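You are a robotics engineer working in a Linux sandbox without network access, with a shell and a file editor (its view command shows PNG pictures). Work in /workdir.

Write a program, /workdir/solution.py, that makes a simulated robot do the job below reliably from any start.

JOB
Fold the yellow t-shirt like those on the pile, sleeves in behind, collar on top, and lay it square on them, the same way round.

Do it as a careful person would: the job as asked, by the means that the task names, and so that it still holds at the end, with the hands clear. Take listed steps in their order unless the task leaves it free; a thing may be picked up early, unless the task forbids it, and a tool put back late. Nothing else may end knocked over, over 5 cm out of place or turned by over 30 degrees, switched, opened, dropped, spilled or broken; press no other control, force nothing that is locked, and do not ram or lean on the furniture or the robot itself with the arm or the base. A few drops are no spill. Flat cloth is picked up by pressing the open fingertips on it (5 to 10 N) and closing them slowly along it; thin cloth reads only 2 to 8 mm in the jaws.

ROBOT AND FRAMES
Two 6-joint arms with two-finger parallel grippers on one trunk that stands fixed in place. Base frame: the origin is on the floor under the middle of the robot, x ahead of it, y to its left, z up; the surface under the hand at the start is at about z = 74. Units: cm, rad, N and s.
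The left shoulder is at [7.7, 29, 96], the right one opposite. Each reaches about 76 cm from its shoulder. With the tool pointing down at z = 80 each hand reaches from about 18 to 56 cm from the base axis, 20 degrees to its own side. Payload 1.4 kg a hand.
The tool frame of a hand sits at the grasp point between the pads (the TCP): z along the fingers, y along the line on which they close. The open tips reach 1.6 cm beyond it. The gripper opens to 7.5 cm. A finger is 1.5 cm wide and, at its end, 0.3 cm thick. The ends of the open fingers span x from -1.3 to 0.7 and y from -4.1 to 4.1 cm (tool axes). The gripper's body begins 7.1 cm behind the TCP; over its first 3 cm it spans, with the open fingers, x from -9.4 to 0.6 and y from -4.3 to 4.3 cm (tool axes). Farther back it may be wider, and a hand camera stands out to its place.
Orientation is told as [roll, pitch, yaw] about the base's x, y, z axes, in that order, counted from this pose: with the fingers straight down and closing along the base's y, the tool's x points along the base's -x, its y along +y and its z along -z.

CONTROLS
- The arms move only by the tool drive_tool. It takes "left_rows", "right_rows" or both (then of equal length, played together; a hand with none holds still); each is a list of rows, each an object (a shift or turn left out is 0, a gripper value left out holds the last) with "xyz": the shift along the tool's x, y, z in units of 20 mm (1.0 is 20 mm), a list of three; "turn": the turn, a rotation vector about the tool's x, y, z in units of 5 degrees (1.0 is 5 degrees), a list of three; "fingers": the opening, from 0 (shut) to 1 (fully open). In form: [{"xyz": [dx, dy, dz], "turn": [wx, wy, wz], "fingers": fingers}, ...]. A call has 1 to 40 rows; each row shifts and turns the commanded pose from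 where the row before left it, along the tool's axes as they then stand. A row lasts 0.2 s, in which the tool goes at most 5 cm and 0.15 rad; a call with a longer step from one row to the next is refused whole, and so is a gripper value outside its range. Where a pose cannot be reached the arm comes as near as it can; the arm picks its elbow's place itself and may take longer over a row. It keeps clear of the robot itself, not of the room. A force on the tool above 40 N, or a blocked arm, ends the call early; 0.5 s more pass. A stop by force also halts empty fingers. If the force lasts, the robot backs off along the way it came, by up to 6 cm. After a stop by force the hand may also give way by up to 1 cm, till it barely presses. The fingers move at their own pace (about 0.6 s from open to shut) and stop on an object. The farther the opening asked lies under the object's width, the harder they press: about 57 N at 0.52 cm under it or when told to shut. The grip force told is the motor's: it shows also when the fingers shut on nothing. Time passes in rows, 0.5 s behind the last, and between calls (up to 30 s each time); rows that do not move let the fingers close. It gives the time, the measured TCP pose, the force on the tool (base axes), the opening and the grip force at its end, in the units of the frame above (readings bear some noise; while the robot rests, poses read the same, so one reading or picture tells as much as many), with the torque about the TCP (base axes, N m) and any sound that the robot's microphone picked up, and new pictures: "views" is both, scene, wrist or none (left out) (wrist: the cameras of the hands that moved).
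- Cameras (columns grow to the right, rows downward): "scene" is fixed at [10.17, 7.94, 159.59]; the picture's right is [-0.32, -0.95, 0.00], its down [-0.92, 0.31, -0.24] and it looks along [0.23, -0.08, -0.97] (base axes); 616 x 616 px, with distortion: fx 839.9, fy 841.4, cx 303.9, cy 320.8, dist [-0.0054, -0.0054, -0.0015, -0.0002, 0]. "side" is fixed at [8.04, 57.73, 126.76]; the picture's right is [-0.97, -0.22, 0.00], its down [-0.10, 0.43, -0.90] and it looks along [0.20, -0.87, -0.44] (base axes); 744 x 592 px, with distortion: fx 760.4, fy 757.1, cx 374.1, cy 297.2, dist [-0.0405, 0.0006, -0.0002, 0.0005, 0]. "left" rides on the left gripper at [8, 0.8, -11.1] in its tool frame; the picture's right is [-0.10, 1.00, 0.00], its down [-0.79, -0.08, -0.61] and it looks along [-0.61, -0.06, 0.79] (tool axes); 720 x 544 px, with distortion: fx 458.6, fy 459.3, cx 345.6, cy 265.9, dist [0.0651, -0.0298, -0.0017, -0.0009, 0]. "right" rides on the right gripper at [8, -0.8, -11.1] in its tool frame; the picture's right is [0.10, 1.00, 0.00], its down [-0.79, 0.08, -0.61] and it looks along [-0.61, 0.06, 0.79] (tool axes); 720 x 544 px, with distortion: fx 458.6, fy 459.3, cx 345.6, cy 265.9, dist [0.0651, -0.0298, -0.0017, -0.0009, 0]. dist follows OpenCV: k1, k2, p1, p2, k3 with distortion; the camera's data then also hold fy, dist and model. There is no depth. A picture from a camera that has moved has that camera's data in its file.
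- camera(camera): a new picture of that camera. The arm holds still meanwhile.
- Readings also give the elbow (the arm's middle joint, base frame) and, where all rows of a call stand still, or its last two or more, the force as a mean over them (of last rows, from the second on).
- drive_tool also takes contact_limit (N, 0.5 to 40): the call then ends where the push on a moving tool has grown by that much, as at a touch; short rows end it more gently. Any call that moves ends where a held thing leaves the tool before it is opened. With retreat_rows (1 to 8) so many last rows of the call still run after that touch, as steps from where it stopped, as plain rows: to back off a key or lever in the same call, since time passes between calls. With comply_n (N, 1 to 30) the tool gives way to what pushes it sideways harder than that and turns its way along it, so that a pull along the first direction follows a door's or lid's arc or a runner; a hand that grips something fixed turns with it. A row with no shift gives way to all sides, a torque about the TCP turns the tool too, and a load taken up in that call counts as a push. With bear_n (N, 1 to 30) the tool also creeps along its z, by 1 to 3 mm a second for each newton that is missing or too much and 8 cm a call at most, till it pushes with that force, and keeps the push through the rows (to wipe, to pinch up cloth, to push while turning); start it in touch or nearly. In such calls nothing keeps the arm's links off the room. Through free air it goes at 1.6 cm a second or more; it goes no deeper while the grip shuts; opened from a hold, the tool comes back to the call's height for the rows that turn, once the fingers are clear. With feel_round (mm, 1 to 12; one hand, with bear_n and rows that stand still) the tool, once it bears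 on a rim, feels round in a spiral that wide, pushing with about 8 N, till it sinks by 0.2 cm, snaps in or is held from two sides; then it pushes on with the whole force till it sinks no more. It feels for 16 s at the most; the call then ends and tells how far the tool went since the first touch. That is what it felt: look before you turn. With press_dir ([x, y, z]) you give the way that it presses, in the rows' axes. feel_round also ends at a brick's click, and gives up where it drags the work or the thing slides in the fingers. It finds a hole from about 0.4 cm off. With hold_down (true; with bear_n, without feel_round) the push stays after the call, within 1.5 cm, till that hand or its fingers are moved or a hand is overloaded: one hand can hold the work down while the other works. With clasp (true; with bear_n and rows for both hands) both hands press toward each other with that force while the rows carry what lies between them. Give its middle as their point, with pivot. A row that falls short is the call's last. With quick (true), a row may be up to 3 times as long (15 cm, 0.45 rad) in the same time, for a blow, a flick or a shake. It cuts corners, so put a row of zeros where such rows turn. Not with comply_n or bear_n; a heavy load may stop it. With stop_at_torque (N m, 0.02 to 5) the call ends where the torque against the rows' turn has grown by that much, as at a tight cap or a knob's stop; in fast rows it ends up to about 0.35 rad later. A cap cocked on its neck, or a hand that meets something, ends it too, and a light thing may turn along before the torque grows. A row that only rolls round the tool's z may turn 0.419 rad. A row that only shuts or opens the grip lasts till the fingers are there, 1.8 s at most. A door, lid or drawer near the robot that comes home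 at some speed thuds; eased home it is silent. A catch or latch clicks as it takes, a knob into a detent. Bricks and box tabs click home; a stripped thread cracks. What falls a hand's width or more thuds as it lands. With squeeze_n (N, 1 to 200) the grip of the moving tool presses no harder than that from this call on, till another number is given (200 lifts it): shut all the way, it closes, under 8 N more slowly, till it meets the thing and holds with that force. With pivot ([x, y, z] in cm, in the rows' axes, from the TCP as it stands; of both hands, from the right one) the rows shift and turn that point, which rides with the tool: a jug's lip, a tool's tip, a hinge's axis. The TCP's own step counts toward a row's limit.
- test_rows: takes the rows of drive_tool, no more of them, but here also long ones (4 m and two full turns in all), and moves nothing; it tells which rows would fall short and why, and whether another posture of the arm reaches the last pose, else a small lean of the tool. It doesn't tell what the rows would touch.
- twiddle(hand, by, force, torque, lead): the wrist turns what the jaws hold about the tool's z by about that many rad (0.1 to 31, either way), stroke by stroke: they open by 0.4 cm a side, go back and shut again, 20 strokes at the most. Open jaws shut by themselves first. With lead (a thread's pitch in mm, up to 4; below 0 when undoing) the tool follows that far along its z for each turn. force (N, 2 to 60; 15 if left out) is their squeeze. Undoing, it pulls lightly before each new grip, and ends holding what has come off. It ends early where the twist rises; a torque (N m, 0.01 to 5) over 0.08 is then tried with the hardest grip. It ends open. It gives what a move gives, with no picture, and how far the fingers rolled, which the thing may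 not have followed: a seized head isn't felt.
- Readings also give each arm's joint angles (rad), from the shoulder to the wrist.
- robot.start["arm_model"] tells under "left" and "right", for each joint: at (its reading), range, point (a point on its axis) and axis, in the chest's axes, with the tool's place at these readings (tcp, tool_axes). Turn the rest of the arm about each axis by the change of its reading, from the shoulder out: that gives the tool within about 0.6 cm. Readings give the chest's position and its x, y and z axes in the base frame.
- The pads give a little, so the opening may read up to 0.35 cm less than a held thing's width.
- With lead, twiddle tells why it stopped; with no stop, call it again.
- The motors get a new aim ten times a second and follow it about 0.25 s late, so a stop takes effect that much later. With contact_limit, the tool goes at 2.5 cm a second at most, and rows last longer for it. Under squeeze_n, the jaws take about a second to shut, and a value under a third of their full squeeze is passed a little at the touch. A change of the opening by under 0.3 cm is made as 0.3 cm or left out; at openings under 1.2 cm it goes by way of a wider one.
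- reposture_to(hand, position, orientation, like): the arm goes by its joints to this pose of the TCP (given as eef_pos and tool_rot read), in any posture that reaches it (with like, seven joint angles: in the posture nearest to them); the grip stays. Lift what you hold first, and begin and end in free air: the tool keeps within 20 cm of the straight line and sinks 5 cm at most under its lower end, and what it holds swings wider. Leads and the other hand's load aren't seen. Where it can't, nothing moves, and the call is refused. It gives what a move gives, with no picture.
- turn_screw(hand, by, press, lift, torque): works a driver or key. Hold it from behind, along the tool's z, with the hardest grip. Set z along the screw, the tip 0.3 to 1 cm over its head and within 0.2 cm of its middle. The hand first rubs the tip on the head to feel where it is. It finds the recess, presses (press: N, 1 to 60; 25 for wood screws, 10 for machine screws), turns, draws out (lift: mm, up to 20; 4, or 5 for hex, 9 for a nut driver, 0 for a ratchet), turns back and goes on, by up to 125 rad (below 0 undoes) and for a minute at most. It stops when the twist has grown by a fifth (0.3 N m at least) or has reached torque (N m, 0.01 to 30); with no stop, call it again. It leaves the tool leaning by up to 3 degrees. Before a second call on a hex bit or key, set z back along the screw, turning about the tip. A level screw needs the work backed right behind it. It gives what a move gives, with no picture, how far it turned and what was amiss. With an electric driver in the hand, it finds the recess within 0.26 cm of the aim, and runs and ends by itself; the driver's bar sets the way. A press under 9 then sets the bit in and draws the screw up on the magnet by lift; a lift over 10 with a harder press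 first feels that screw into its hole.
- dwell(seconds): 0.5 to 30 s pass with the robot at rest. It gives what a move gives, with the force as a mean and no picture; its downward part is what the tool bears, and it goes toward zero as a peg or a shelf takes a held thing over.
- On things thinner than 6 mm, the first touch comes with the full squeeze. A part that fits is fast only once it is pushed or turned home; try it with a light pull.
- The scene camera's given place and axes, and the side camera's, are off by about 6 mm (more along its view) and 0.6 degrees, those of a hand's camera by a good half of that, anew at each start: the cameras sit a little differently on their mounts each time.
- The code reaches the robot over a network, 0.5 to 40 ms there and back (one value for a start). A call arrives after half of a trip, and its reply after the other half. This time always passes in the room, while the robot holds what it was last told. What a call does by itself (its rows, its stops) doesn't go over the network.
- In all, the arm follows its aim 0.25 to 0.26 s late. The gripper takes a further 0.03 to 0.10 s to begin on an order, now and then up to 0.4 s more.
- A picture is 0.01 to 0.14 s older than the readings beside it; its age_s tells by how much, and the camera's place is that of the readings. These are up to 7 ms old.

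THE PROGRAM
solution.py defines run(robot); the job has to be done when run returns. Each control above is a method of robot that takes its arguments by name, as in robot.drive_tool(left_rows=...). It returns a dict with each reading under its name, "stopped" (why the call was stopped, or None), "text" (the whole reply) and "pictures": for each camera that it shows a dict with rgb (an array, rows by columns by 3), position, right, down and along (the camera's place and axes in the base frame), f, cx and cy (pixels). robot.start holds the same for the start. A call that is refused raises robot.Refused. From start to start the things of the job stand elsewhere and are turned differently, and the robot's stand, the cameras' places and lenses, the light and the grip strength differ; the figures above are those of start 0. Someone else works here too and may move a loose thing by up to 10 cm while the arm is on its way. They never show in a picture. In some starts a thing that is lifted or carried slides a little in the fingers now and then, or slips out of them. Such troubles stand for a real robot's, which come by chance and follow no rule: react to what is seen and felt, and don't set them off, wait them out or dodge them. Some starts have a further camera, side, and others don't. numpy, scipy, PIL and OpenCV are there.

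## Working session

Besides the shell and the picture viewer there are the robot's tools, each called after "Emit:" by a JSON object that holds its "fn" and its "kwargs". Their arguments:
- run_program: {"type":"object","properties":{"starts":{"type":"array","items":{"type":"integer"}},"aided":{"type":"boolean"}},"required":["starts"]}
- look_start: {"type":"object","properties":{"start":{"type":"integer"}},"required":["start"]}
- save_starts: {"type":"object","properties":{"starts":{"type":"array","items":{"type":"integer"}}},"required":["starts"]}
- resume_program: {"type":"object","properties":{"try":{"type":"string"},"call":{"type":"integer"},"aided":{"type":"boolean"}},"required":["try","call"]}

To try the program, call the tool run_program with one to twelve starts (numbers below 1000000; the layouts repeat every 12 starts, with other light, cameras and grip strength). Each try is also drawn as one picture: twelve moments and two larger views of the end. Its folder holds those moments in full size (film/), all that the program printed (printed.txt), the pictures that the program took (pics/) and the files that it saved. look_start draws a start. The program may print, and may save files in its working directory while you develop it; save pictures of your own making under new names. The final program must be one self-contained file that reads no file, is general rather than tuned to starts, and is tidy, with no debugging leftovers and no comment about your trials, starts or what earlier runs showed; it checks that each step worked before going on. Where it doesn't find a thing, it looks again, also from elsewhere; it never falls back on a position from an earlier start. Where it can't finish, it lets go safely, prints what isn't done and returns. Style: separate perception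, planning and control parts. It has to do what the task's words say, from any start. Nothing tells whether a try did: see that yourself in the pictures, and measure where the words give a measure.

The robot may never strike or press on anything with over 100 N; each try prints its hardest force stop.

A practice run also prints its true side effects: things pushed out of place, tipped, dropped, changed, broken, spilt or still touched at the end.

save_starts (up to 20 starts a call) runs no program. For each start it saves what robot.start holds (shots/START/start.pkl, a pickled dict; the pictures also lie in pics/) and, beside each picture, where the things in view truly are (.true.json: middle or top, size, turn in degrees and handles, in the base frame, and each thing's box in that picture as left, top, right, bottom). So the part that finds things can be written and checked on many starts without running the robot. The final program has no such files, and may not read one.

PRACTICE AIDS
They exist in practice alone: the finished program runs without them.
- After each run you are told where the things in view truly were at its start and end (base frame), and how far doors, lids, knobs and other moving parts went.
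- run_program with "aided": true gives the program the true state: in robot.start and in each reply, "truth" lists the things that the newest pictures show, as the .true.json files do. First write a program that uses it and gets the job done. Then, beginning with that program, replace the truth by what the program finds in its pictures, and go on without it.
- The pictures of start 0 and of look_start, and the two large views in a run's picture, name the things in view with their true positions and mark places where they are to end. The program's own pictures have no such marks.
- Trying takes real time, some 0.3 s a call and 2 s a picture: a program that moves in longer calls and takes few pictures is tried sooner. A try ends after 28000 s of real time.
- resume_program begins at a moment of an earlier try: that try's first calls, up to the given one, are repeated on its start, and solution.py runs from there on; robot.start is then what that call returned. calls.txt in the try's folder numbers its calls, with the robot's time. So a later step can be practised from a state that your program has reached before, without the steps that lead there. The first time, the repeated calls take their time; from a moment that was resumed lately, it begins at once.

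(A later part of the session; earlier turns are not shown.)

```bash
cd /workdir; cat src/b_cameras.py src/c1_scene.py
```

```text
# ======================================================================================
# Perception: cameras and their calibration
# ======================================================================================

NOTHING, UNKNOWN, TABLE, YELLOW, RED, BLUE = range(6)


def colour_classes(rgb):
    """Sorts pixels by two log ratios: one that a colour cast leaves alone, one taken against the table's."""
    red, green, blue = cv2.split(np.log(cv2.GaussianBlur(rgb.astype(np.float32), (0, 0), 1.0) + 4))
    greenish, warmth = green - red + 0.8 * (green - blue), red - blue
    table = (greenish > 0.2) & (warmth < 0.35)
    warmth -= np.median(warmth[table]) if table.mean() > 0.02 else -0.1
    classes = np.full(greenish.shape, UNKNOWN, np.uint8)
    classes[greenish > 0.17] = TABLE
    classes[(greenish > 0.12) & (warmth > 0.55)] = YELLOW
    classes[greenish < -0.3] = RED
    classes[(greenish < 0.17) & (warmth < -0.2)] = BLUE
    return classes


class View:
    """A picture and its camera; hand_pose is the pose as read of the hand that bears the camera."""

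    def __init__(self, name, picture, hand_pose=None):
        self.name, self.hand_pose = name, hand_pose
        self.rgb = np.asarray(picture["rgb"])
        self.focus = np.array([picture["f"], picture.get("fy", picture["f"])])
        self.centre = np.array([picture["cx"], picture["cy"]])
        self.distortion = np.array(picture.get("dist", np.zeros(5)), float)
        self.given = np.array(picture["position"], float), np.array([picture[key] for key in ("right", "down", "along")])
        self.position, self.axes = self.given
        self.classes = colour_classes(self.rgb)

    def correct(self, twist):
        self.position, self.axes = self.given[0] + twist[3:], self.given[1] @ rotation(twist[:3]).T

    def project(self, points):
        local = (points - self.position) @ self.axes.T
        x, y = np.moveaxis(local[..., :2] / np.maximum(local[..., 2:], 1e-3), -1, 0)
        k1, k2, p1, p2, k3 = self.distortion
        r2 = np.minimum(x * x + y * y, 1.5)
        gain = 1 + r2 * (k1 + r2 * (k2 + r2 * k3))
        bent = np.stack([x * gain + 2 * p1 * x * y + p2 * (r2 + 2 * x * x),
                         y * gain + 2 * p2 * x * y + p1 * (r2 + 2 * y * y)], -1)
        return np.where((r2 < 1.5)[..., None], bent * self.focus + self.centre, -1e3)

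    def from_above(self, grid, height):
        """Colour classes and log brightness as they lie on a level plane at that height."""
        pixels = self.project(above(grid.points(), height)).astype(np.float32)
        shrink = grid.step * self.focus[0] * abs(self.axes[2, 2]) / (self.position[2] - TABLE_Z - height)
        shade = cv2.GaussianBlur(self.rgb.mean(-1, dtype=np.float32), (0, 0), max(0.6, 0.5 * shrink))
        return (cv2.remap(self.classes, pixels, None, cv2.INTER_NEAREST, borderValue=NOTHING),
                cv2.remap(np.log(shade + 10), pixels, None, cv2.INTER_LINEAR, borderMode=cv2.BORDER_REPLICATE))


def fine_pattern(shade, cells):
    """Creases, seams and weave, without the light's slow changes."""
    return np.tanh(8 * (shade - cv2.GaussianBlur(shade, (0, 0), cells)))


class Calibration:
    """Finds the joints' offsets and the cameras' true places from features that several views share."""

    # An arm's errors: six joint offsets, a shift of the whole arm, and its camera's turn and shift.
    HAND_SPREAD = np.array([0.008, 0.006, 0.012, 0.05, 0.025, 0.045] + [0.25] * 3 + [0.006] * 3 + [0.22] * 3)
    FIXED_SPREAD = np.array([0.007] * 3 + [0.4] * 3)
    PLAY = np.array([0.001, 0.001, 0.001, 0.003, 0.003, 0.004])     # of each joint, anew in each view

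    def __init__(self, arms):
        self.arms = arms
        self.errors = {"left": np.zeros(15), "right": np.zeros(15), "scene": np.zeros(6)}
        # In the middle of its range an arm's fingertips are about right, whatever its joints' offsets.
        self.middle = {hand: arm.twists(np.array([40.0, 24 * SIDE[hand], 90.0]), FINGERS_DOWN) * [0, 0, 0, 1, 1, 1]
                       for hand, arm in arms.items()}

    def adopt(self, errors):
        self.errors = errors
        for hand, arm in self.arms.items():
            arm.errors = errors[hand][:6]
            arm.offset = errors[hand][6:9] - arm.errors @ self.middle[hand][:, 3:]

    def twists(self, hand, tip, axes):
        return np.vstack([self.arms[hand].twists(tip, axes) - self.middle[hand], np.eye(6)[3:]])

    def error_at(self, hand, tip, axes):
        twist = self.errors[hand][:9] @ self.twists(hand, tip, axes)
        return twist[3:], rotation(twist[:3])

    def true_pose(self, hand, tip, axes):
        """The pose that a hand has where it reads so."""
        shift, turn = self.error_at(hand, tip, axes)
        return tip + shift, turn @ axes

    def read_pose(self, hand, tip, axes):
        """What a hand reads where it has that pose."""
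        read = tip, axes
        for _ in range(3):
            shift, turn = self.error_at(hand, *read)
            read = tip - shift, turn.T @ axes
        return read

    def effects(self, view):
        """The camera's turn and shift for each error."""
        if view.hand_pose is None:
            return np.eye(6)
        tip, axes = view.hand_pose
        joints = self.twists(view.name, tip, axes)
        joints[:, 3:] += np.cross(joints[:, :3], view.given[0] - tip)
        return np.vstack([joints, np.kron(np.eye(2), axes.T)])

    def apply(self, view):
        view.correct(self.errors[view.name] @ self.effects(view))
        return view

    @staticmethod
    def features(view, centre):
        grid, height = Grid.around(centre, 16, 0.07), 2.0
        classes, shade = view.from_above(grid, height)
        picture = (127 + 127 * fine_pattern(shade, 12)).astype(np.uint8)
        usable = grid.grow(classes == YELLOW, 0.4) & ~grid.grow(grid.grow(classes <= UNKNOWN, -0.2), 0.5)
        found, looks = cv2.SIFT_create(700, contrastThreshold=0.02).detectAndCompute(picture, usable.astype(np.uint8))
        if len(found) < 20:
            return None
        rays = unit(above(grid.place([point.pt[::-1] for point in found]), height) - view.position)
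        return rays @ view.axes.T, looks, np.radians([point.angle for point in found])

    @staticmethod
    def shared(first, second):
        """Rays (in each camera's axes) to the features that two views have in common."""
        pairs = cv2.BFMatcher().knnMatch(first[1], second[1], k=2)
        pairs = np.array([(best.queryIdx, best.trainIdx) for best, other in pairs
                          if best.distance < 0.8 * other.distance], int).reshape(-1, 2)
        pairs = pairs[np.abs(wrap(first[2][pairs[:, 0]] - second[2][pairs[:, 1]])) < 0.5]
        if len(pairs) < 12:
            return None
        rays = first[0][pairs[:, 0]], second[0][pairs[:, 1]]
        fits = cv2.findEssentialMat(*(ray[:, :2] / ray[:, 2:] for ray in rays), np.eye(3), cv2.RANSAC, 0.999, 0.0025)[1]
        if fits is None or fits.sum() < 12:
            return None
        keep = np.flatnonzero(fits)
        keep = keep[::math.ceil(len(keep) / 40)]
        return rays[0][keep], rays[1][keep]

    def fit(self, views, centre):
        """Adjusts to views of the shirt lying about centre; returns the names of the views that took part."""
        features = [self.features(view, centre) for view in views]
        links = [(i, j, self.shared(features[i], features[j])) for i in range(len(views)) for j in range(i)
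                 if features[i] and features[j]]
        links = [link for link in links if link[2]]
        if not links:
            return []
        owners = [np.concatenate([np.full(len(link[2][0]), link[k]) for link in links]) for k in (0, 1)]
        rays = [np.concatenate([link[2][k] @ views[link[k]].given[1] for link in links]) for k in (0, 1)]
        first = {"left": 0, "right": 15, "scene": 30}
        spread = np.r_[self.HAND_SPREAD, self.HAND_SPREAD, self.FIXED_SPREAD, np.tile(self.PLAY, len(views))]
        effects = np.zeros((len(views), len(spread), 6))
        for i, view in enumerate(views):
            own = self.effects(view)
            effects[i, first[view.name]:first[view.name] + len(own)] = own
            if view.hand_pose is not None:
                effects[i, 36 + 6 * i:42 + 6 * i] = own[:6] + self.middle[view.name]
        places = np.array([view.given[0] for view in views])

        def misfit(scaled, width):
            twists = (scaled * spread) @ effects
            turns, moved = rotation(twists[:, :3]), places + twists[:, 3:]
            a, b = (np.einsum("nij,nj->ni", turns[owners[k]], rays[k]) for k in (0, 1))
            base = moved[owners[1]] - moved[owners[0]]
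            normals = np.cross(base, a), np.cross(base, b)
            miss = 500 * (normals[0] * b).sum(-1) / np.hypot(length(normals[0]), length(normals[1]))
            return np.r_[np.sign(miss) * width * np.sqrt(np.log1p((miss / width) ** 2)), scaled]

        scaled = np.zeros(len(spread))
        for width in (20.0, 3.0, 0.8):
            scaled = optimize.least_squares(misfit, scaled, args=(width,), max_nfev=8).x
        self.adopt({name: (scaled * spread)[first[name]:first[name] + len(self.errors[name])] for name in first})
        for view, twist in zip(views, (scaled * spread) @ effects):
            view.correct(twist)
        return [views[i].name for i in np.unique(owners)]


# ======================================================================================
# Perception: the table and what lies on it
# ======================================================================================

class Room:
    """Where the table is bare, and how high the arms have to keep over each place."""

    GRID = Grid((-10, -90), (110, 90), 1.0)
    THINGS, WALL = 9.0, 70.0

    def __init__(self):
        self.seen = np.zeros((2,) + self.GRID.shape, bool)      # as bare table, as shirt
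        self.pile = None
        self.margin = self.heights = None

    def add(self, view):
        classes = view.from_above(self.GRID, 0.0)[0]
        steep = unit(view.position - above(self.GRID.points(), 0.0))[..., 2] > 0.4
        self.seen |= [ndimage.binary_opening(classes == kind) & steep for kind in (TABLE, YELLOW)]

    def update(self):
        points = self.GRID.points()
        free = largest_part(self.seen.any(0))
        table = self.GRID.hull(points[free & self.seen[0]])
        free = ndimage.binary_closing(free, iterations=2) & table
        home = length(np.abs(points) - [6, 30]) < 32
        things = self.GRID.grow(table, -2.0) & ~free
        heights = np.where(self.GRID.hull(points[table | home]), self.THINGS * things, self.WALL)
        if self.pile is not None:
            heights[self.GRID.fill(self.pile.corners(3.0))] = self.pile.height
            free &= ~self.GRID.fill(self.pile.corners(1.0))
        self.heights = TABLE_Z + ndimage.maximum_filter(heights, 5)
        self.margin = self.GRID.depth(free)

    def height(self, points):
        return self.GRID.read(self.heights, points)

    def clearance(self, points):
        """How far inside the bare table points lie."""
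        return self.GRID.read(self.margin, points)


class TopView:
    """The shirt as seen from straight above, pieced together from views."""

    def __init__(self, grid, height):
        self.grid, self.height = grid, height
        self.classes = np.zeros(grid.shape, np.uint8)
        self.pattern = np.zeros(grid.shape, np.float32)
        self.colours = np.zeros(grid.shape + (3,), np.uint8)  # DEV

    def add(self, view):
        """Fills in what is not yet known."""
        classes, shade = view.from_above(self.grid, self.height)
        hidden = self.grid.grow(self.grid.grow(classes <= UNKNOWN, -0.45), 0.9)
        cloth = (classes == YELLOW).astype(np.float32)
        cells = 0.8 / self.grid.step
        level = cv2.GaussianBlur(shade * cloth, (0, 0), cells) / (cv2.GaussianBlur(cloth, (0, 0), cells) + 1e-4)
        new = ~self.known & ~hidden
        self.classes[new] = classes[new]
        self.pattern[new] = (np.tanh(8 * (shade - level)) * cloth)[new]
        self.colours[new] = cv2.remap(view.rgb, view.project(above(self.grid.points(), self.height)).astype(np.float32), None, cv2.INTER_LINEAR)[new]  # DEV
        return self

    @property
    def known(self):
        return self.classes != NOTHING

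    def shirt_mask(self):
        """The shirt with its print."""
        yellow = largest_part(ndimage.binary_opening(self.classes == YELLOW, iterations=2))
        printed = ndimage.binary_propagation(self.grid.grow(yellow, 0.3) & (self.classes == BLUE), mask=self.classes == BLUE)
        if yellow.any():
            yellow |= printed & self.grid.hull(self.grid.outline(yellow))
        return ndimage.binary_fill_holes(self.grid.grow(self.grid.grow(yellow, 0.3), -0.3) | yellow)

    def blind_spots(self):
        """Places where the shirt runs on out of sight, the widest gap first."""
        cloth = self.shirt_mask()
        labels, count = ndimage.label(self.grid.grow(cloth, 0.8) & ~cloth & ~self.known)
        parts = sorted((np.argwhere(labels == label + 1) for label in range(count)), key=len, reverse=True)
        return [self.grid.place(part[length(part - part.mean(0)).argmin()])
                for part in parts if len(part) * self.grid.step ** 2 > 1.0]

    def finish(self):
        """Measures the shirt, once all views are in."""
        self.cloth = self.shirt_mask()
        if self.grid.area(self.cloth) < 60:
            raise Trouble("the shirt is not in sight")
        self.area, self.depth = self.grid.area(self.cloth), self.grid.depth(self.cloth)
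        self.outline = self.grid.outline(self.cloth)
        self.edge = resample(self.outline, 130)
        self.points = self.grid.place(np.argwhere(self.cloth))
        self.centre = self.points.mean(0)
        printed = np.argwhere((self.depth > 0.4) & (self.classes == BLUE))
        self.print_at = self.grid.place(printed.mean(0)) if len(printed) * self.grid.step ** 2 > 3 else None
        return self

    def marks(self):
        """Layers by which views are matched: the cloth's edge and the pattern on it."""
        cloth, known = (self.classes == YELLOW).astype(np.float32), self.known.astype(np.float32)
        cells = 0.8 / self.grid.step
        edge = cloth - cv2.GaussianBlur(cloth, (0, 0), cells) / (cv2.GaussianBlur(known, (0, 0), cells) + 1e-4)
        return np.dstack([edge * known, 0.3 * self.pattern])

    def offset(self, view, centre, radius, reach):
        """The shift that lays the view on this one about centre, and how well they then agree (0 to 1)."""
        step = self.grid.step
        rim, half = int(reach / step), int(radius / step)
        first = np.round(self.grid.cells(centre)).astype(int) - half
        other = TopView(Grid(self.grid.place(first), self.grid.place(first + 2 * half), step), self.height).add(view)
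        pad = half + rim
        window = tuple(slice(low + pad - rim, low + pad + 2 * half + rim) for low in first)
        layers = np.pad(np.dstack([self.marks(), self.known]), ((pad, pad), (pad, pad), (0, 0)))[window]
        marks, known, other_marks = layers[..., :2], layers[..., 2], other.marks()

        def slide(wide, narrow):
            return cv2.matchTemplate(np.ascontiguousarray(wide, np.float32), narrow.astype(np.float32), cv2.TM_CCORR)

        energy = slide((marks ** 2).sum(-1), other.known) + slide(known, (other_marks ** 2).sum(-1))
        agreement = 2 * slide(marks, other_marks) / (energy + 0.3 / step ** 2)
        shifts = (np.moveaxis(np.indices(agreement.shape), 0, -1) - rim) * step
        best = np.unravel_index((agreement - 0.1 * (length(shifts) / reach) ** 2).argmax(), agreement.shape)
        return shifts[best], float(agreement[best])
```

```bash
cd /workdir; cat src/c2_shirt.py src/d_motion.py
```

```text
# ======================================================================================
# Perception: how the shirt lies
# ======================================================================================

def resample(polygon, count):
    closed = np.vstack([polygon, polygon[:1]])
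    along = np.r_[0, np.cumsum(length(np.diff(closed, axis=0)))]
    steps = np.linspace(0, along[-1], count, endpoint=False)
    return np.stack([np.interp(steps, along, coordinate) for coordinate in closed.T], -1)


class Shirt:
    """The flat t-shirt: u runs from the hem to the collar, v to the side."""

    HEM, ARMPIT, CUFF, SHOULDER, COLLAR = np.array([(0, 14.1), (21, 14.1), (26.5, 22.4), (33.4, 12.9), (37.7, 5.1)])
    HALF = np.array([HEM, ARMPIT, (19.6, 17.5), CUFF, SHOULDER, (36.6, 6.0), COLLAR, (36.7, 2.0)])
    OUTLINE = np.vstack([HALF, HALF[::-1] * [1, -1]])
    MIDDLE, CHEST = np.array([(19.0, 0), (27.0, 0)])
    GRID = Grid((-45, -65), (85, 65), 0.25)
    DEPTH = GRID.depth(GRID.fill(OUTLINE))
    EDGE = resample(OUTLINE, 110)


@dataclass
class Layout:
    """The shirt's pose on the table, and its folds in their order.

    A fold is a line in the shirt's frame: the heading of its normal, and its distance from the shirt's middle."""
    middle: np.ndarray
    turn: float
    folds: np.ndarray
    misfit: float = 0.0

    @property
    def axis(self):
        return direction(self.turn)

    def to_table(self, points):
        offset = np.asarray(points) - Shirt.MIDDLE
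        return self.middle + offset[..., :1] * self.axis + offset[..., 1:] * left_of(self.axis)

    def to_shirt(self, points):
        return Shirt.MIDDLE + (np.asarray(points) - self.middle) @ np.array([self.axis, left_of(self.axis)]).T

    @staticmethod
    def beyond(fold, points):
        return (points - Shirt.MIDDLE) @ direction(fold[0]) - fold[1]

    def place(self, points):
        """Where points of the shirt lie on the table."""
        for fold in self.folds:
            points = points - 2 * np.maximum(self.beyond(fold, points), 0)[..., None] * direction(fold[0])
        return self.to_table(points)

    def depth(self, points):
        """How far inside the folded shirt's outline points on the table lie."""
        def inside(local, folds):
            if not len(folds):
                return Shirt.GRID.sample(Shirt.DEPTH, local)
            beyond = self.beyond(folds[-1], local)
            mirrored = local - 2 * beyond[..., None] * direction(folds[-1][0])
            return np.minimum(np.maximum(inside(local, folds[:-1]), inside(mirrored, folds[:-1])), -beyond)
        return inside(self.to_shirt(points), self.folds)

    def fitted(self, top):
        """The nearest layout that matches the outline in a top view."""
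        def layout(values):
            return Layout(values[:2], values[2], values[3:].reshape(-1, 2))

        def misses(values):
            trial = layout(values)
            return np.r_[trial.depth(top.edge), np.minimum(top.grid.sample(top.depth, trial.place(Shirt.EDGE)), 0)]

        first = np.r_[self.middle, self.turn, np.ravel(self.folds)]
        scale = np.r_[1, 1, 0.05, np.tile([0.05, 1], len(self.folds))]
        result = optimize.least_squares(misses, first, x_scale=scale, loss="soft_l1", f_scale=0.7, max_nfev=25)
        found = layout(result.x)
        found.misfit = math.sqrt(2 * result.cost / len(top.edge))
        return found


class Recogniser:
    """Explains the shirt's outline as that of a shirt that lies flat or is folded over once."""

    PATCH = Grid((-33, -33), (33, 33), 1.0)
    TURNS = np.radians(np.arange(0, 360, 10))

    def __init__(self):
        self.folds = [np.zeros((0, 2))] + [np.array([[angle, offset]]) for offset in (1.5, 5, 8.5, 12, 15.5)
                                           for angle in np.radians(np.arange(0, 360, 15))]
        points, self.centres, shapes = self.PATCH.points().reshape(-1, 2), [], []
        for folds in self.folds:
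            layout = Layout(np.zeros(2), 0.0, folds)
            self.centres.append(points[layout.depth(points) > 0].mean(0))
            shapes.append(layout.depth(points + self.centres[-1]) > 0)
        self.shapes = np.array(shapes, np.float32)

    def layout(self, top):
        points = self.PATCH.points().reshape(-1, 2)
        frames = [np.array([direction(turn), left_of(direction(turn))]) for turn in self.TURNS]
        seen = np.array([top.grid.read(top.cloth, top.centre + points @ frame) for frame in frames], np.float32)
        common = seen @ self.shapes.T
        overlap = common / (seen.sum(1)[:, None] + self.shapes.sum(1) - common)
        picks = [np.unravel_index(index, overlap.shape) for index in (-overlap).argsort(None)[:14]]
        picks.append((overlap[:, 0].argmax(), 0))
        layouts = [Layout(top.centre - self.centres[j] @ frames[i], self.TURNS[i], self.folds[j]).fitted(top)
                   for i, j in picks]
        return min(layouts, key=lambda layout: layout.misfit + 0.1 * len(layout.folds) + self.stray_print(layout, top))

    @staticmethod
    def stray_print(layout, top):
        """A penalty where the print shows far from the chest."""
        if top.print_at is None:
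            return 0.0
        return 0.1 * max(0.0, length(layout.place(Shirt.CHEST) - top.print_at) - 5)


# ======================================================================================
# Planning: arm motions
# ======================================================================================

@dataclass
class Goal:
    """Where the fingertips are to go. The tool's axes are given, or left to the planner."""
    tip: np.ndarray
    axes: np.ndarray = None
    yaw: float = None        # yaw and lean are wished for, where axes is not given
    lean: np.ndarray = None
    fingers: float = None


@dataclass
class Pinch:
    """A hold on the cloth's edge: one finger stands on the cloth at place, the other sweeps the edge toward it."""
    place: np.ndarray
    outward: np.ndarray
    opening: float = 3.8
    height: float = 0.3
    lean: tuple = (0.0, 0.0)
    strictness: float = 10.0     # the cost of closing askew to outward

    @property
    def middle(self):
        return self.place + self.outward * self.opening / 2


class MotionPlanner:
    """Chooses the tool's orientation along given fingertip paths, clear of joint stops, robot and room."""

    PLINTH = np.array([16.6, 44.0, 88.0])     # front, side and top of the beam that bears the arms
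    NODE_SPACING = 6.0
    ROW_TURN = 0.135
    POSTURES = np.radians(np.array([(yaw, out, across) for yaw in range(-105, 106, 15)
                                    for out in range(-36, 101, 8) for across in (-28, -14, 0, 14, 28)], float))

    PINCHES = np.radians(np.array([(side + skew, lean) for side in (-90, 90) for skew in range(-60, 61, 10)
                                   for lean in range(-48, 49, 6)], float))
    CAMERA = np.array([8.0, 0.0, -12.7])      # from the fingertips, in tool axes
    SIGHT = np.array([-0.37, 0.0, 0.93])      # through the middle of the picture's free half

    def __init__(self, arms, room):
        self.arms, self.room = arms, room
        steps = (self.POSTURES[:, None] - self.POSTURES[None]).astype(np.float32)
        self.change = (steps ** 2).sum(-1)
        self.caution = 0.0       # cm added to the margins, where the robot refuses a path

    def violation(self, hand, tip, axes, reserve=0.8):
        """How far (about cm) poses go beyond what is safe; 0 where they are fine.

        The robot judges its own limits by the joints as read; the room meets the arm where it truly is."""
        arm, radius = self.arms[hand], ArmModel.RADII[ArmModel.HAND]
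        joints, spare = arm.solve(tip - arm.offset, axes)
        balls = arm.balls(joints - arm.errors)[..., ArmModel.HAND, :]
        body = arm.balls(joints)[..., ArmModel.BODY, :] + arm.offset
        beyond = np.abs(balls) - self.PLINTH
        beyond[..., 0] = balls[..., 0] - self.PLINTH[0]
        plinth = length(np.maximum(beyond, 0)) + np.minimum(beyond.max(-1), 0) - radius
        column = np.hypot(arm.distance(balls), np.maximum(balls[..., 2] - 108, 0)) - radius
        pole = length(balls[..., :2]) - radius
        ground = body[..., 2] - ArmModel.RADII[ArmModel.BODY] - self.room.height(body)
        gaps = [20 * (arm.joint_room(joints - arm.errors) - 0.07), spare - reserve, plinth.min(-1) - 2.0,
                column.min(-1) - 10.0, pole.min(-1) - 8.0]
        return sum(np.maximum(self.caution - gap, 0) for gap in gaps) + np.maximum(2.0 - ground.min(-1), 0)

    def crowding(self, balls, other_balls):
        """Like violation, for the gap between the arms, for every pair of poses; a wide gap is liked best."""
        radii, gap = ArmModel.RADII + 1.3 * (ArmModel.BALLS[:, 0] < 6), np.inf
        for mine, others in zip(balls, other_balls):
            gaps = cdist(mine.reshape(-1, 3), others.reshape(-1, 3)).reshape(mine.shape[:-1] + (-1, len(radii)))
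            gap = np.minimum(gap, (gaps - radii - radii[:, None, None]).min((-1, -3)) - self.caution)
        return np.maximum(3.5 - gap, 0) + 0.004 * np.clip(9.5 - gap, 0, 6) ** 2

    def balls(self, hand, tip, axes):
        """The arm's balls: first where they truly are, then where the robot takes them to be."""
        arm = self.arms[hand]
        joints = arm.solve(tip - arm.offset, axes)[0]
        return np.array([arm.balls(joints) + arm.offset, arm.balls(joints - arm.errors)])

    def posture_of(self, hand, tip, axes):
        bearing = self.arms[hand].bearing(tip)
        yaw, lean = yaw_and_lean(axes)
        return np.array([wrap(yaw - bearing), lean @ direction(bearing), lean @ left_of(direction(bearing))])

    def axes_of(self, hand, tip, postures):
        bearing = self.arms[hand].bearing(tip)
        out = direction(bearing)
        return tool_axes(bearing + postures[..., 0], postures[..., 1:2] * out + postures[..., 2:3] * left_of(out))

    def viewpoint(self, hand, target, distance, posture, other_pose):
        """A safe pose, near that posture, from which the hand's camera sees target beside the fingers."""
        axes = self.axes_of(hand, target, self.POSTURES)
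        stretch = np.array([0.8, 1.0, 1.25, 1.55])[:, None]
        tips = target - axes @ self.CAMERA - distance * stretch[..., None] * (axes @ self.SIGHT)
        axes = np.broadcast_to(axes, tips.shape + (3,))
        cost = ((self.POSTURES - posture) ** 2 @ [0.4, 1, 1] + 2 * (stretch - 1) ** 2
                + 5 * np.maximum(TABLE_Z + TRAVEL - tips[..., 2], 0)
                + 5 * self.violation(hand, tips, axes)
                + 5 * self.crowding(self.balls(hand, tips, axes), self.balls(OTHER[hand], *other_pose))[..., 0])
        best = np.unravel_index(cost.argmin(), cost.shape)
        return Goal(tips[best], axes[best], fingers=1.0)

    def pinch_options(self, hand, pinch):
        """Axes with both fingertips level, their cost and their balls, the best first."""
        tip = above(pinch.middle, pinch.height)
        yaw = self.PINCHES[:, 0] + heading(pinch.outward)
        lean = self.PINCHES[:, 1:] * direction(yaw)
        axes = tool_axes(yaw, lean)
        cost = (0.08 * wrap(yaw - self.arms[hand].bearing(tip)) ** 2 + length(lean - pinch.lean) ** 2
                + pinch.strictness * np.cos(self.PINCHES[:, 0]) ** 2 + 5 * self.violation(hand, tip, axes, reserve=2.0))
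        order = cost.argsort()[:80]
        return axes[order], cost[order], self.balls(hand, tip, axes[order])

    def pinch_axes(self, pinches):
        """Tool axes for pinches (hand: Pinch) that are made together, and the cost of that choice."""
        options = {hand: self.pinch_options(hand, pinch) for hand, pinch in pinches.items()}
        if len(options) == 1:
            (hand, (axes, cost, _)), = options.items()
            return {hand: axes[0]}, cost[0]
        (left, left_cost, left_balls), (right, right_cost, right_balls) = (options[hand] for hand in HANDS)
        cost = left_cost[:, None] + right_cost + 5 * self.crowding(left_balls, right_balls)
        i, j = np.unravel_index(cost.argmin(), cost.shape)
        return {"left": left[i], "right": right[j]}, cost[i, j]

    def orient(self, hand, nodes, other_balls):
        """Axes for each node, by dynamic programming over a grid of postures."""
        options, back, total = [], [], np.zeros(1)
        for i, node in enumerate(nodes):
            if node.axes is None:
                postures = self.POSTURES
                axes = self.axes_of(hand, node.tip, postures)
                cost = postures ** 2 @ [0.05, 0.25, 0.5]
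                if node.yaw is not None:
                    cost += 0.8 * wrap(postures[:, 0] + self.arms[hand].bearing(node.tip) - node.yaw) ** 2
                if node.lean is not None:
                    cost += 2.0 * ((axes[:, :2, 2] - unit(node.lean) * math.sin(length(node.lean))) ** 2).sum(-1)
                alone = self.violation(hand, node.tip, axes)
                cost += 5 * alone
                if other_balls is not None:
                    near = alone < alone.min() + 1.0
                    cost[near] += 5 * self.crowding(self.balls(hand, node.tip, axes[near]), other_balls[:, i])[:, 0]
                    cost[~near] += 50
            else:
                postures, axes, cost = self.posture_of(hand, node.tip, node.axes)[None], node.axes[None], 0.0
            if options:
                before = options[-1][0]
                change = self.change if len(before) == len(postures) > 1 else \
                    ((postures[:, None] - before[None]) ** 2).sum(-1)
                through = 4 * change + total.astype(np.float32)
                back.append(through.argmin(1))
                total = through.min(1) + cost
            options.append((postures, axes))
        picks = [int(total.argmin())]
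        for step in reversed(back):
            picks.append(step[picks[-1]])
        return np.array([axes[pick] for (_, axes), pick in zip(options, reversed(picks))])

    def worst(self, paths):
        """The worst violation along both arms' paths (hand: tips, axes), which run in step."""
        crowding = np.diagonal(self.crowding(*(self.balls(hand, *paths[hand]) for hand in HANDS)))
        return (crowding + sum(self.violation(hand, *paths[hand]) for hand in HANDS))[1:].max()

    def plan(self, poses, goals, speed):
        """Tracks from poses (hand: tip, axes) through goals (hand: list of Goal), both hands in step.

        A track holds a tip, axes and fingers for each row. Returns the tracks and the worst violation."""
        nodes, ends = {hand: [Goal(*poses[hand])] for hand in goals}, []
        for leg in zip(*goals.values()):
            count = max(length(goal.tip - nodes[hand][-1].tip) for hand, goal in zip(goals, leg))
            count = max(1, math.ceil(count / (self.NODE_SPACING - self.caution)))
            for hand, goal in zip(goals, leg):
                last = nodes[hand][-1]
                steady = last.axes is not None and goal.axes is not None and np.abs(last.axes - goal.axes).max() < 0.1
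                nodes[hand] += [Goal(last.tip + (goal.tip - last.tip) * i / count, goal.axes if steady else None,
                                     goal.yaw, goal.lean) for i in range(1, count)] + [goal]
            ends.append(len(nodes[hand]) - 1)

        def still(count):
            return {hand: [np.repeat(part[None], count, 0) for part in poses[hand]] for hand in HANDS if hand not in goals}

        paths = still(ends[-1] + 1)
        for hand in list(goals) * len(goals):
            if hand not in paths or self.worst(paths) > 0.05:
                other = self.balls(OTHER[hand], *paths[OTHER[hand]]) if OTHER[hand] in paths else None
                paths[hand] = np.array([node.tip for node in nodes[hand]], float), self.orient(hand, nodes[hand], other)
        tracks = self.timed({hand: paths[hand] for hand in goals}, goals, ends, speed)
        rows = {hand: [np.array(part) for part in zip(poses[hand], *(row[:2] for row in track))]
                for hand, track in tracks.items()}
        return tracks, self.worst({**still(len(tracks[hand]) + 1), **rows})

    def timed(self, paths, goals, ends, speed):
        """Cuts paths into rows of at most speed cm, with a row's end at each goal."""
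        turns = {hand: rotation_vector(np.swapaxes(axes[:-1], 1, 2) @ axes[1:]) for hand, (_, axes) in paths.items()}
        spans = np.max([np.maximum(length(np.diff(tips, axis=0)) / speed, length(turns[hand]) / self.ROW_TURN)
                        for hand, (tips, _) in paths.items()], 0)
        clock = np.r_[0, np.cumsum(spans + 1e-6)]
        tracks = {hand: [] for hand in paths}
        for leg, (first, last) in enumerate(zip([0] + ends, ends)):
            moments = np.linspace(clock[first], clock[last], math.ceil(clock[last] - clock[first]) + 1)[1:]
            for place in np.interp(moments, clock, np.arange(len(clock))):
                node = min(int(place), last - 1)
                part = place - node
                for hand, (tips, axes) in paths.items():
                    tracks[hand].append((tips[node] * (1 - part) + tips[node + 1] * part,
                                         axes[node] @ rotation(turns[hand][node] * part), goals[hand][leg].fingers))
        return tracks
```

```bash
cd /workdir; cat src/f_control.py src/g_skills.py dev/devtools.py
```

```text
# ======================================================================================
# Control: the arms
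# ======================================================================================

class Arms:
    """Drives the two arms by fingertip poses and keeps track of what they were last told."""

    MAX_ROWS = 40

    def __init__(self, robot, planner, calibration):
        self.robot, self.planner, self.calibration = robot, planner, calibration
        self.reading = dict(robot.start)
        self.sent = {hand: self.read_pose(hand) for hand in HANDS}      # in the robot's own figures
        self.told = {}                                                  # the same, corrected
        self.recalibrate()

    def recalibrate(self, hands=HANDS):
        self.told.update({hand: self.calibration.true_pose(hand, *self.sent[hand]) for hand in hands})

    def read_pose(self, hand):
        """Fingertip position and tool axes as read."""
        axes = Rotation.from_euler("xyz", self.reading[hand + "_tool_rot"]).as_matrix() @ FINGERS_DOWN
        return np.array(self.reading[hand + "_eef_pos"]) + TIP * axes[:, 2], axes

    def pose(self, hand):
        return self.calibration.true_pose(hand, *self.read_pose(hand))

    def tip(self, hand):
        return self.pose(hand)[0]

    def opening(self, hand):
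        return self.reading[hand + "_gripper_width"]

    def force(self, hand):
        return np.array(self.reading[hand + "_wrist_force"])

    def rows(self, hand, track):
        """Rows that follow a track, and the pose that they end in as the robot counts."""
        tip, axes = self.sent[hand]
        rows = []
        for *pose, fingers in track:
            next_tip, next_axes = self.calibration.read_pose(hand, *pose)
            shift = axes.T @ ((next_tip - TIP * next_axes[:, 2]) - (tip - TIP * axes[:, 2]))
            rows.append({"xyz": (shift / 2).round(4).tolist(),
                         "turn": (rotation_vector(axes.T @ next_axes) / math.radians(5)).round(4).tolist()})
            if fingers is not None:
                rows[-1]["fingers"] = float(fingers)
            tip, axes = next_tip, next_axes
        return rows, (tip, axes)

    def play(self, tracks, **options):
        """Plays tracks (hand: a tip, axes and fingers for each row). Returns whether a touch ended them."""
        count = len(next(iter(tracks.values())))
        for first in range(0, count, self.MAX_ROWS):
            rows = {hand: self.rows(hand, track[first:first + self.MAX_ROWS]) for hand, track in tracks.items()}
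            reply = self.robot.drive_tool(**{hand + "_rows": rows[hand][0] for hand in rows}, **options)
            self.reading.update(reply)
            stopped = reply["stopped"] or next((text for key, text in reply.items() if "out of reach" in key), "")
            touched = "contact_limit" in options and "as much as was asked" in stopped
            for hand, (_, end) in rows.items():
                if touched:
                    (tip, axes), way = self.sent[hand], unit(end[0] - self.sent[hand][0])
                    self.sent[hand] = tip + way * (way @ (self.read_pose(hand)[0] - tip)), axes
                else:
                    self.sent[hand] = self.read_pose(hand) if stopped else self.without_drift(hand, *end)
                    if "bear_n" in options:
                        self.sent[hand][0][2] = self.read_pose(hand)[0][2]
            self.recalibrate(rows)
            trace(self, reply, rows)  # DEV
            if touched:
                return True
            if stopped:
                raise Trouble("a move ended early: " + str(stopped))
        return False

    def without_drift(self, hand, sent_tip, sent_axes):
        """In free air the tool rests near its command; what lies beyond that is an error in our books."""
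        if length(self.force(hand)) > 6.0:
            return sent_tip, sent_axes
        tip, axes = self.read_pose(hand)
        shift, turn = tip - sent_tip, rotation_vector(axes @ sent_axes.T)
        return (sent_tip + unit(shift) * max(0.0, length(shift) - 0.7),
                rotation(unit(turn) * max(0.0, length(turn) - 0.035)) @ sent_axes)

    def in_reach(self, tracks):
        count = len(next(iter(tracks.values())))
        picks = np.unique(np.linspace(count - 1, 0, self.MAX_ROWS).round().astype(int))
        rows = {hand + "_rows": self.rows(hand, [track[i] for i in picks])[0] for hand, track in tracks.items()}
        verdict = self.robot.test_rows(**rows)["text"]
        if "fall short" in verdict: log("  TEST", verdict[:200])  # DEV
        return "fall short" not in verdict

    def move(self, goals, speed=4.0, **options):
        """Moves through goals (hand: Goal or list of them) at so many cm a row; widens the margins where need be."""
        goals = {hand: list(way) if isinstance(way, (list, tuple)) else [way] for hand, way in goals.items()}
        for caution in (0.0, 1.2, 2.5):
            self.planner.caution = caution
            tracks, violation = self.planner.plan(self.told, goals, speed)
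            self.planner.caution = 0.0
            if violation > 0.15: log("  violation", round(violation, 2))  # DEV
            if violation < 1.6 + caution and self.in_reach(tracks):
                return self.play(tracks, **options)
        raise Trouble("no safe way for the arms")

    def shift(self, shifts, speed=2.0, fingers=None, **options):
        """Moves hands straight by shifts (hand: vector) without turning them."""
        count = max(1, math.ceil(max(length(np.asarray(shift, float)) for shift in shifts.values()) / speed))
        return self.play({hand: [(self.told[hand][0] + np.asarray(shift) * i / count, self.told[hand][1],
                                  fingers and fingers[hand])
                                 for i in range(1, count + 1)] for hand, shift in shifts.items()}, **options)

    def settle(self, hands):
        self.shift({hand: np.zeros(3) for hand in hands})

    def view(self, camera):
        reply = self.robot.camera(camera=camera)
        self.reading["truth"] = reply.get("truth", [])  # DEV
        return self.calibration.apply(View(camera, reply["pictures"][camera],
                                           self.read_pose(camera) if camera in HANDS else None))


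# ======================================================================================
# Control: looking
# ======================================================================================

class Eyes:
    """Moves the cameras to where they can see, and hands their views to perception."""

    AREA = Grid((8, -62), (92, 76), 0.15)
    STEEP = (0.0, -0.3, 0.0)
    FILL_POSTURES = (STEEP, (1.2, -0.1, 0.25), (-1.2, -0.1, -0.25), STEEP)
    CALIBRATION_POSTURES = ((-1.4, 0.0, 0.3, 42), (-0.7, 0.5, -0.3, 28), (0.0, -0.2, 0.0, 42),
                            (0.7, 0.5, 0.3, 28), (1.4, 0.0, -0.3, 42))

    def __init__(self, arms, room):
        self.arms, self.room, self.planner = arms, room, arms.planner

    def rise(self, hand):
        tip = self.arms.told[hand][0]
        return Goal(np.r_[tip[:2], max(tip[2], TABLE_Z + TRAVEL)], fingers=1.0)

    def park(self, hands=HANDS):
        """Takes hands aside, out of the scene camera's and each other's way."""
        goals = {hand: Goal(np.array([28.0, 44 * SIDE[hand], TABLE_Z + 26]), yaw=-0.6 * SIDE[hand]) for hand in hands}
        goals = {hand: [self.rise(hand), goal] for hand, goal in goals.items()
                 if length(goal.tip - self.arms.told[hand][0]) > 2}
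        if goals:
            self.arms.move(goals)

    def look(self, hand, target, distance=40.0, posture=STEEP):
        self.park([OTHER[hand]])
        goal = self.planner.viewpoint(hand, target, distance, posture, self.arms.told[OTHER[hand]])
        self.arms.move({hand: [self.rise(hand), goal]})
        self.arms.settle([hand])
        return self.arms.view(hand)

    def nearer_hand(self, point):
        return min(HANDS, key=lambda hand: self.planner.arms[hand].distance(point))

    def survey(self, height=0.6):
        """The whole shirt from above."""
        self.park()
        top = TopView(self.AREA, height).add(self.arms.view("scene"))
        for posture in self.FILL_POSTURES:
            spots = top.blind_spots()
            if not spots:
                break
            spot = spots[0]
            view = self.look(self.nearer_hand(spot), above(spot, 0), posture=posture)
            shift, agreement = top.offset(view, spot, 14, 3.0)
            log("  fill", spot, shift, round(agreement, 2))  # DEV
            if agreement > 0.2:
                view.position = view.position + np.r_[shift, 0]
            top.add(view)
        top.finish()
        dump(self.arms, top)  # DEV
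        return top

    def calibrate(self, centre):
        """Views the shirt from many sides, to learn the cameras' and the joints' errors and the table's extent."""
        self.park()
        views = [self.arms.view("scene")]
        for hand in HANDS:
            for *posture, distance in self.CALIBRATION_POSTURES:
                try:
                    views.append(self.look(hand, above(centre, 2), distance, posture))
                except Trouble:
                    log("  skipped a view")  # DEV
                    continue
        used = self.arms.calibration.fit(views, centre)
        log("  used", used, {k: np.r_[np.degrees(e[:6]), e[6:9]] if len(e) > 6 else np.r_[np.degrees(e[:3]), e[3:]] for k, e in self.arms.calibration.errors.items()})  # DEV
        self.arms.recalibrate()
        return views


# ======================================================================================
# Control: handling cloth
# ======================================================================================

class Hands:
    """Takes, carries and lays cloth."""

    HOVER = 4.5

    def __init__(self, arms, eyes):
        self.arms, self.eyes, self.planner = arms, eyes, arms.planner

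    def aim(self, top, pinches):
        """Brings the hands over their pinches; returns what close views add to each place."""
        axes, cost = self.planner.pinch_axes(pinches)
        log("  pinch", {h: (p.place, np.degrees(yaw_and_lean(axes[h])[0]).round(), np.degrees(yaw_and_lean(axes[h])[1])) for h, p in pinches.items()}, round(cost, 2))  # DEV
        self.eyes.park([hand for hand in HANDS if hand not in pinches])
        self.arms.move({hand: [self.eyes.rise(hand), Goal(above(pinch.middle, TRAVEL), fingers=1.0),
                               Goal(above(pinch.middle, pinch.height + self.HOVER), axes[hand])]
                        for hand, pinch in pinches.items()})
        self.arms.settle(pinches)
        corrections = {}
        for hand, pinch in pinches.items():
            shift, agreement = top.offset(self.arms.view(hand), pinch.place, 8, 2.5)
            log("  close", hand, shift, round(agreement, 2))  # DEV
            corrections[hand] = -shift * np.clip(4 * agreement - 0.8, 0, 0.9)
        return corrections

    def pinch(self, top, pinches, press=6.0, steps=5):
        corrections, sweeps, shifts = self.aim(top, pinches), {}, {}
        for hand, pinch in pinches.items():
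            closing = unit(self.arms.told[hand][1][:2, 1])
            sweeps[hand] = -closing * np.sign(closing @ pinch.outward) * pinch.opening / 2
            shifts[hand] = np.r_[pinch.place - sweeps[hand] + corrections[hand] - self.arms.tip(hand)[:2], -2.0]
        self.arms.shift(shifts, speed=0.8, fingers={hand: pinch.opening / JAW for hand, pinch in pinches.items()})
        for hand, pinch in pinches.items():
            tip, axes = self.arms.told[hand]
            wait = [(tip, axes, None)] * math.ceil(4 + (tip[2] - TABLE_Z) / 0.32)
            shut = [(tip + np.r_[sweeps[hand], 0] * part, axes, pinch.opening / JAW * (1 - part))
                    for part in np.linspace(0, 1, steps + 1)[1:]]
            self.arms.play({hand: wait + shut}, bear_n=press, press_dir=(axes.T @ -UP).tolist())

    def release(self, hands, opening=2.5):
        self.arms.shift({hand: np.zeros(3) for hand in hands}, fingers=dict.fromkeys(hands, opening / JAW))
        self.arms.shift({hand: 5 * UP for hand in hands}, speed=1.5)
import json,glob,time,os,pickle,numpy as np,cv2
from scipy.spatial.transform import Rotation as _R
np.set_printoptions(precision=1,suppress=True,linewidth=250,legacy='1.25')
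_log=None; _t=[time.time()]; T0=time.time(); N=[0]
def log(*a):
    global _log
    if not os.getcwd().startswith('/workdir/runs'): return print(*a)
    if _log is None: _log=open('log.txt','a')
    print(*a,file=_log,flush=True)
def truth(arms,name='yellow'):
    for t in arms.reading.get('truth',[]):
        if name in t['name']: return t
def tlog(arms):
    y=truth(arms)
    if y: log('  T',y['own_corners'],y['neck'],y['lies_open'],y['top_z']); return np.array(y['own_corners']),np.array(y['neck'])
def trace(arms,reply,hands):
    H=('left','right')
    with open('cmd.jsonl','a') as f: f.write(json.dumps({'t':arms.reading['time_s'],'p':{h:arms.read_pose(h)[0].tolist() for h in H},'sent':{h:[arms.sent[h][0].tolist(),arms.sent[h][1].tolist()] for h in H}})+'\n')
    o=f"t={reply['time_s']} ({time.time()-_t[0]:.0f}s)"; _t[0]=time.time()
    for h in hands:
        p,R=arms.pose(h); c,C=arms.told[h]
        o+=f" {h[0]}:{p} e{p-c} {np.degrees(np.linalg.norm(_R.from_matrix(R@C.T).as_rotvec())):.1f}d F{arms.force(h).round(0)} w{arms.opening(h)}"
    ex={k[:150]:str(v)[:100] for k,v in reply.items() if k not in arms.robot.start and k not in('pictures','truth','text') and not any(w in k for w in('allow','mean','stop'))}
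    log(o.replace('  ',' '),(reply['stopped'] or '')[:80].replace('the force on the tool changed by as much as was asked','touch'),ex or '')
def dump(arms,top):
    N[0]+=1; tlog(arms)
    cl=top.cloth
    if not cl.any(): return
    c=np.argwhere(cl); lo=np.maximum(c.min(0)-60,0); hi=c.max(0)+60; sl=(slice(lo[0],hi[0]),slice(lo[1],hi[1]))
    pickle.dump(dict(low=top.grid.place(lo),step=top.grid.step,height=top.height,classes=top.classes[sl],pattern=top.pattern[sl].astype(np.float16),colours=top.colours[sl],truth=arms.reading.get('truth'),t=arms.reading['time_s']),open(f'top{N[0]:02d}.pkl','wb'))
    log('  SURVEY',N[0],'area',round(top.grid.area(cl)),'t',arms.reading['time_s'])
def save_state(**k): pickle.dump(k,open('state.pkl','wb'))
def resume(arms):
    H=('left','right'); found=None
    if arms.reading['time_s']>0:
        best=9
        for f in sorted(glob.glob(f'/workdir/runs/*_start{start_no()}/cmd.jsonl')):
            for l in open(f):
                e=json.loads(l)
                if 'sent' in e and abs(e['t']-arms.reading['time_s'])<20:
                    d=max(np.abs(np.array(e['p'][h])-arms.read_pose(h)[0]).max() for h in H)+0.01*abs(e['t']-arms.reading['time_s'])
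                    if d<=best: best=d; arms.sent={h:(np.array(e['sent'][h][0]),np.array(e['sent'][h][1])) for h in H}; found=f
        log('match',round(best,2))
        log('resumed',found)
        st=pickle.load(open(os.path.dirname(found)+'/state.pkl','rb')); pickle.dump(st,open('state.pkl','wb'))
        if len(st['errors']['left'])==12: st['errors']=pickle.load(open(f'/workdir/dev/err{start_no()}.pkl','rb'))
        arms.calibration.adopt(st['errors']); arms.recalibrate()
        return st
def start_of(robot):
    return robot.start if 'arm_model' in robot.start else pickle.load(open(f'/workdir/shots/{start_no() if start_no()<60 else 0}/start.pkl','rb'))
def start_no(): return int(os.getcwd().split('start')[-1].split('_')[0])
def overlay(view,pts,name,marks=()):
    im=view.rgb[...,::-1].copy()
    for p in view.project(pts):
        if abs(p).max()<2000: cv2.circle(im,tuple(int(x) for x in p),1,(255,0,255),-1)
    for m in marks: cv2.drawMarker(im,tuple(int(x) for x in view.project(np.asarray(m))),(255,255,0),cv2.MARKER_CROSS,14,1)
    cv2.imwrite(name,im)
```

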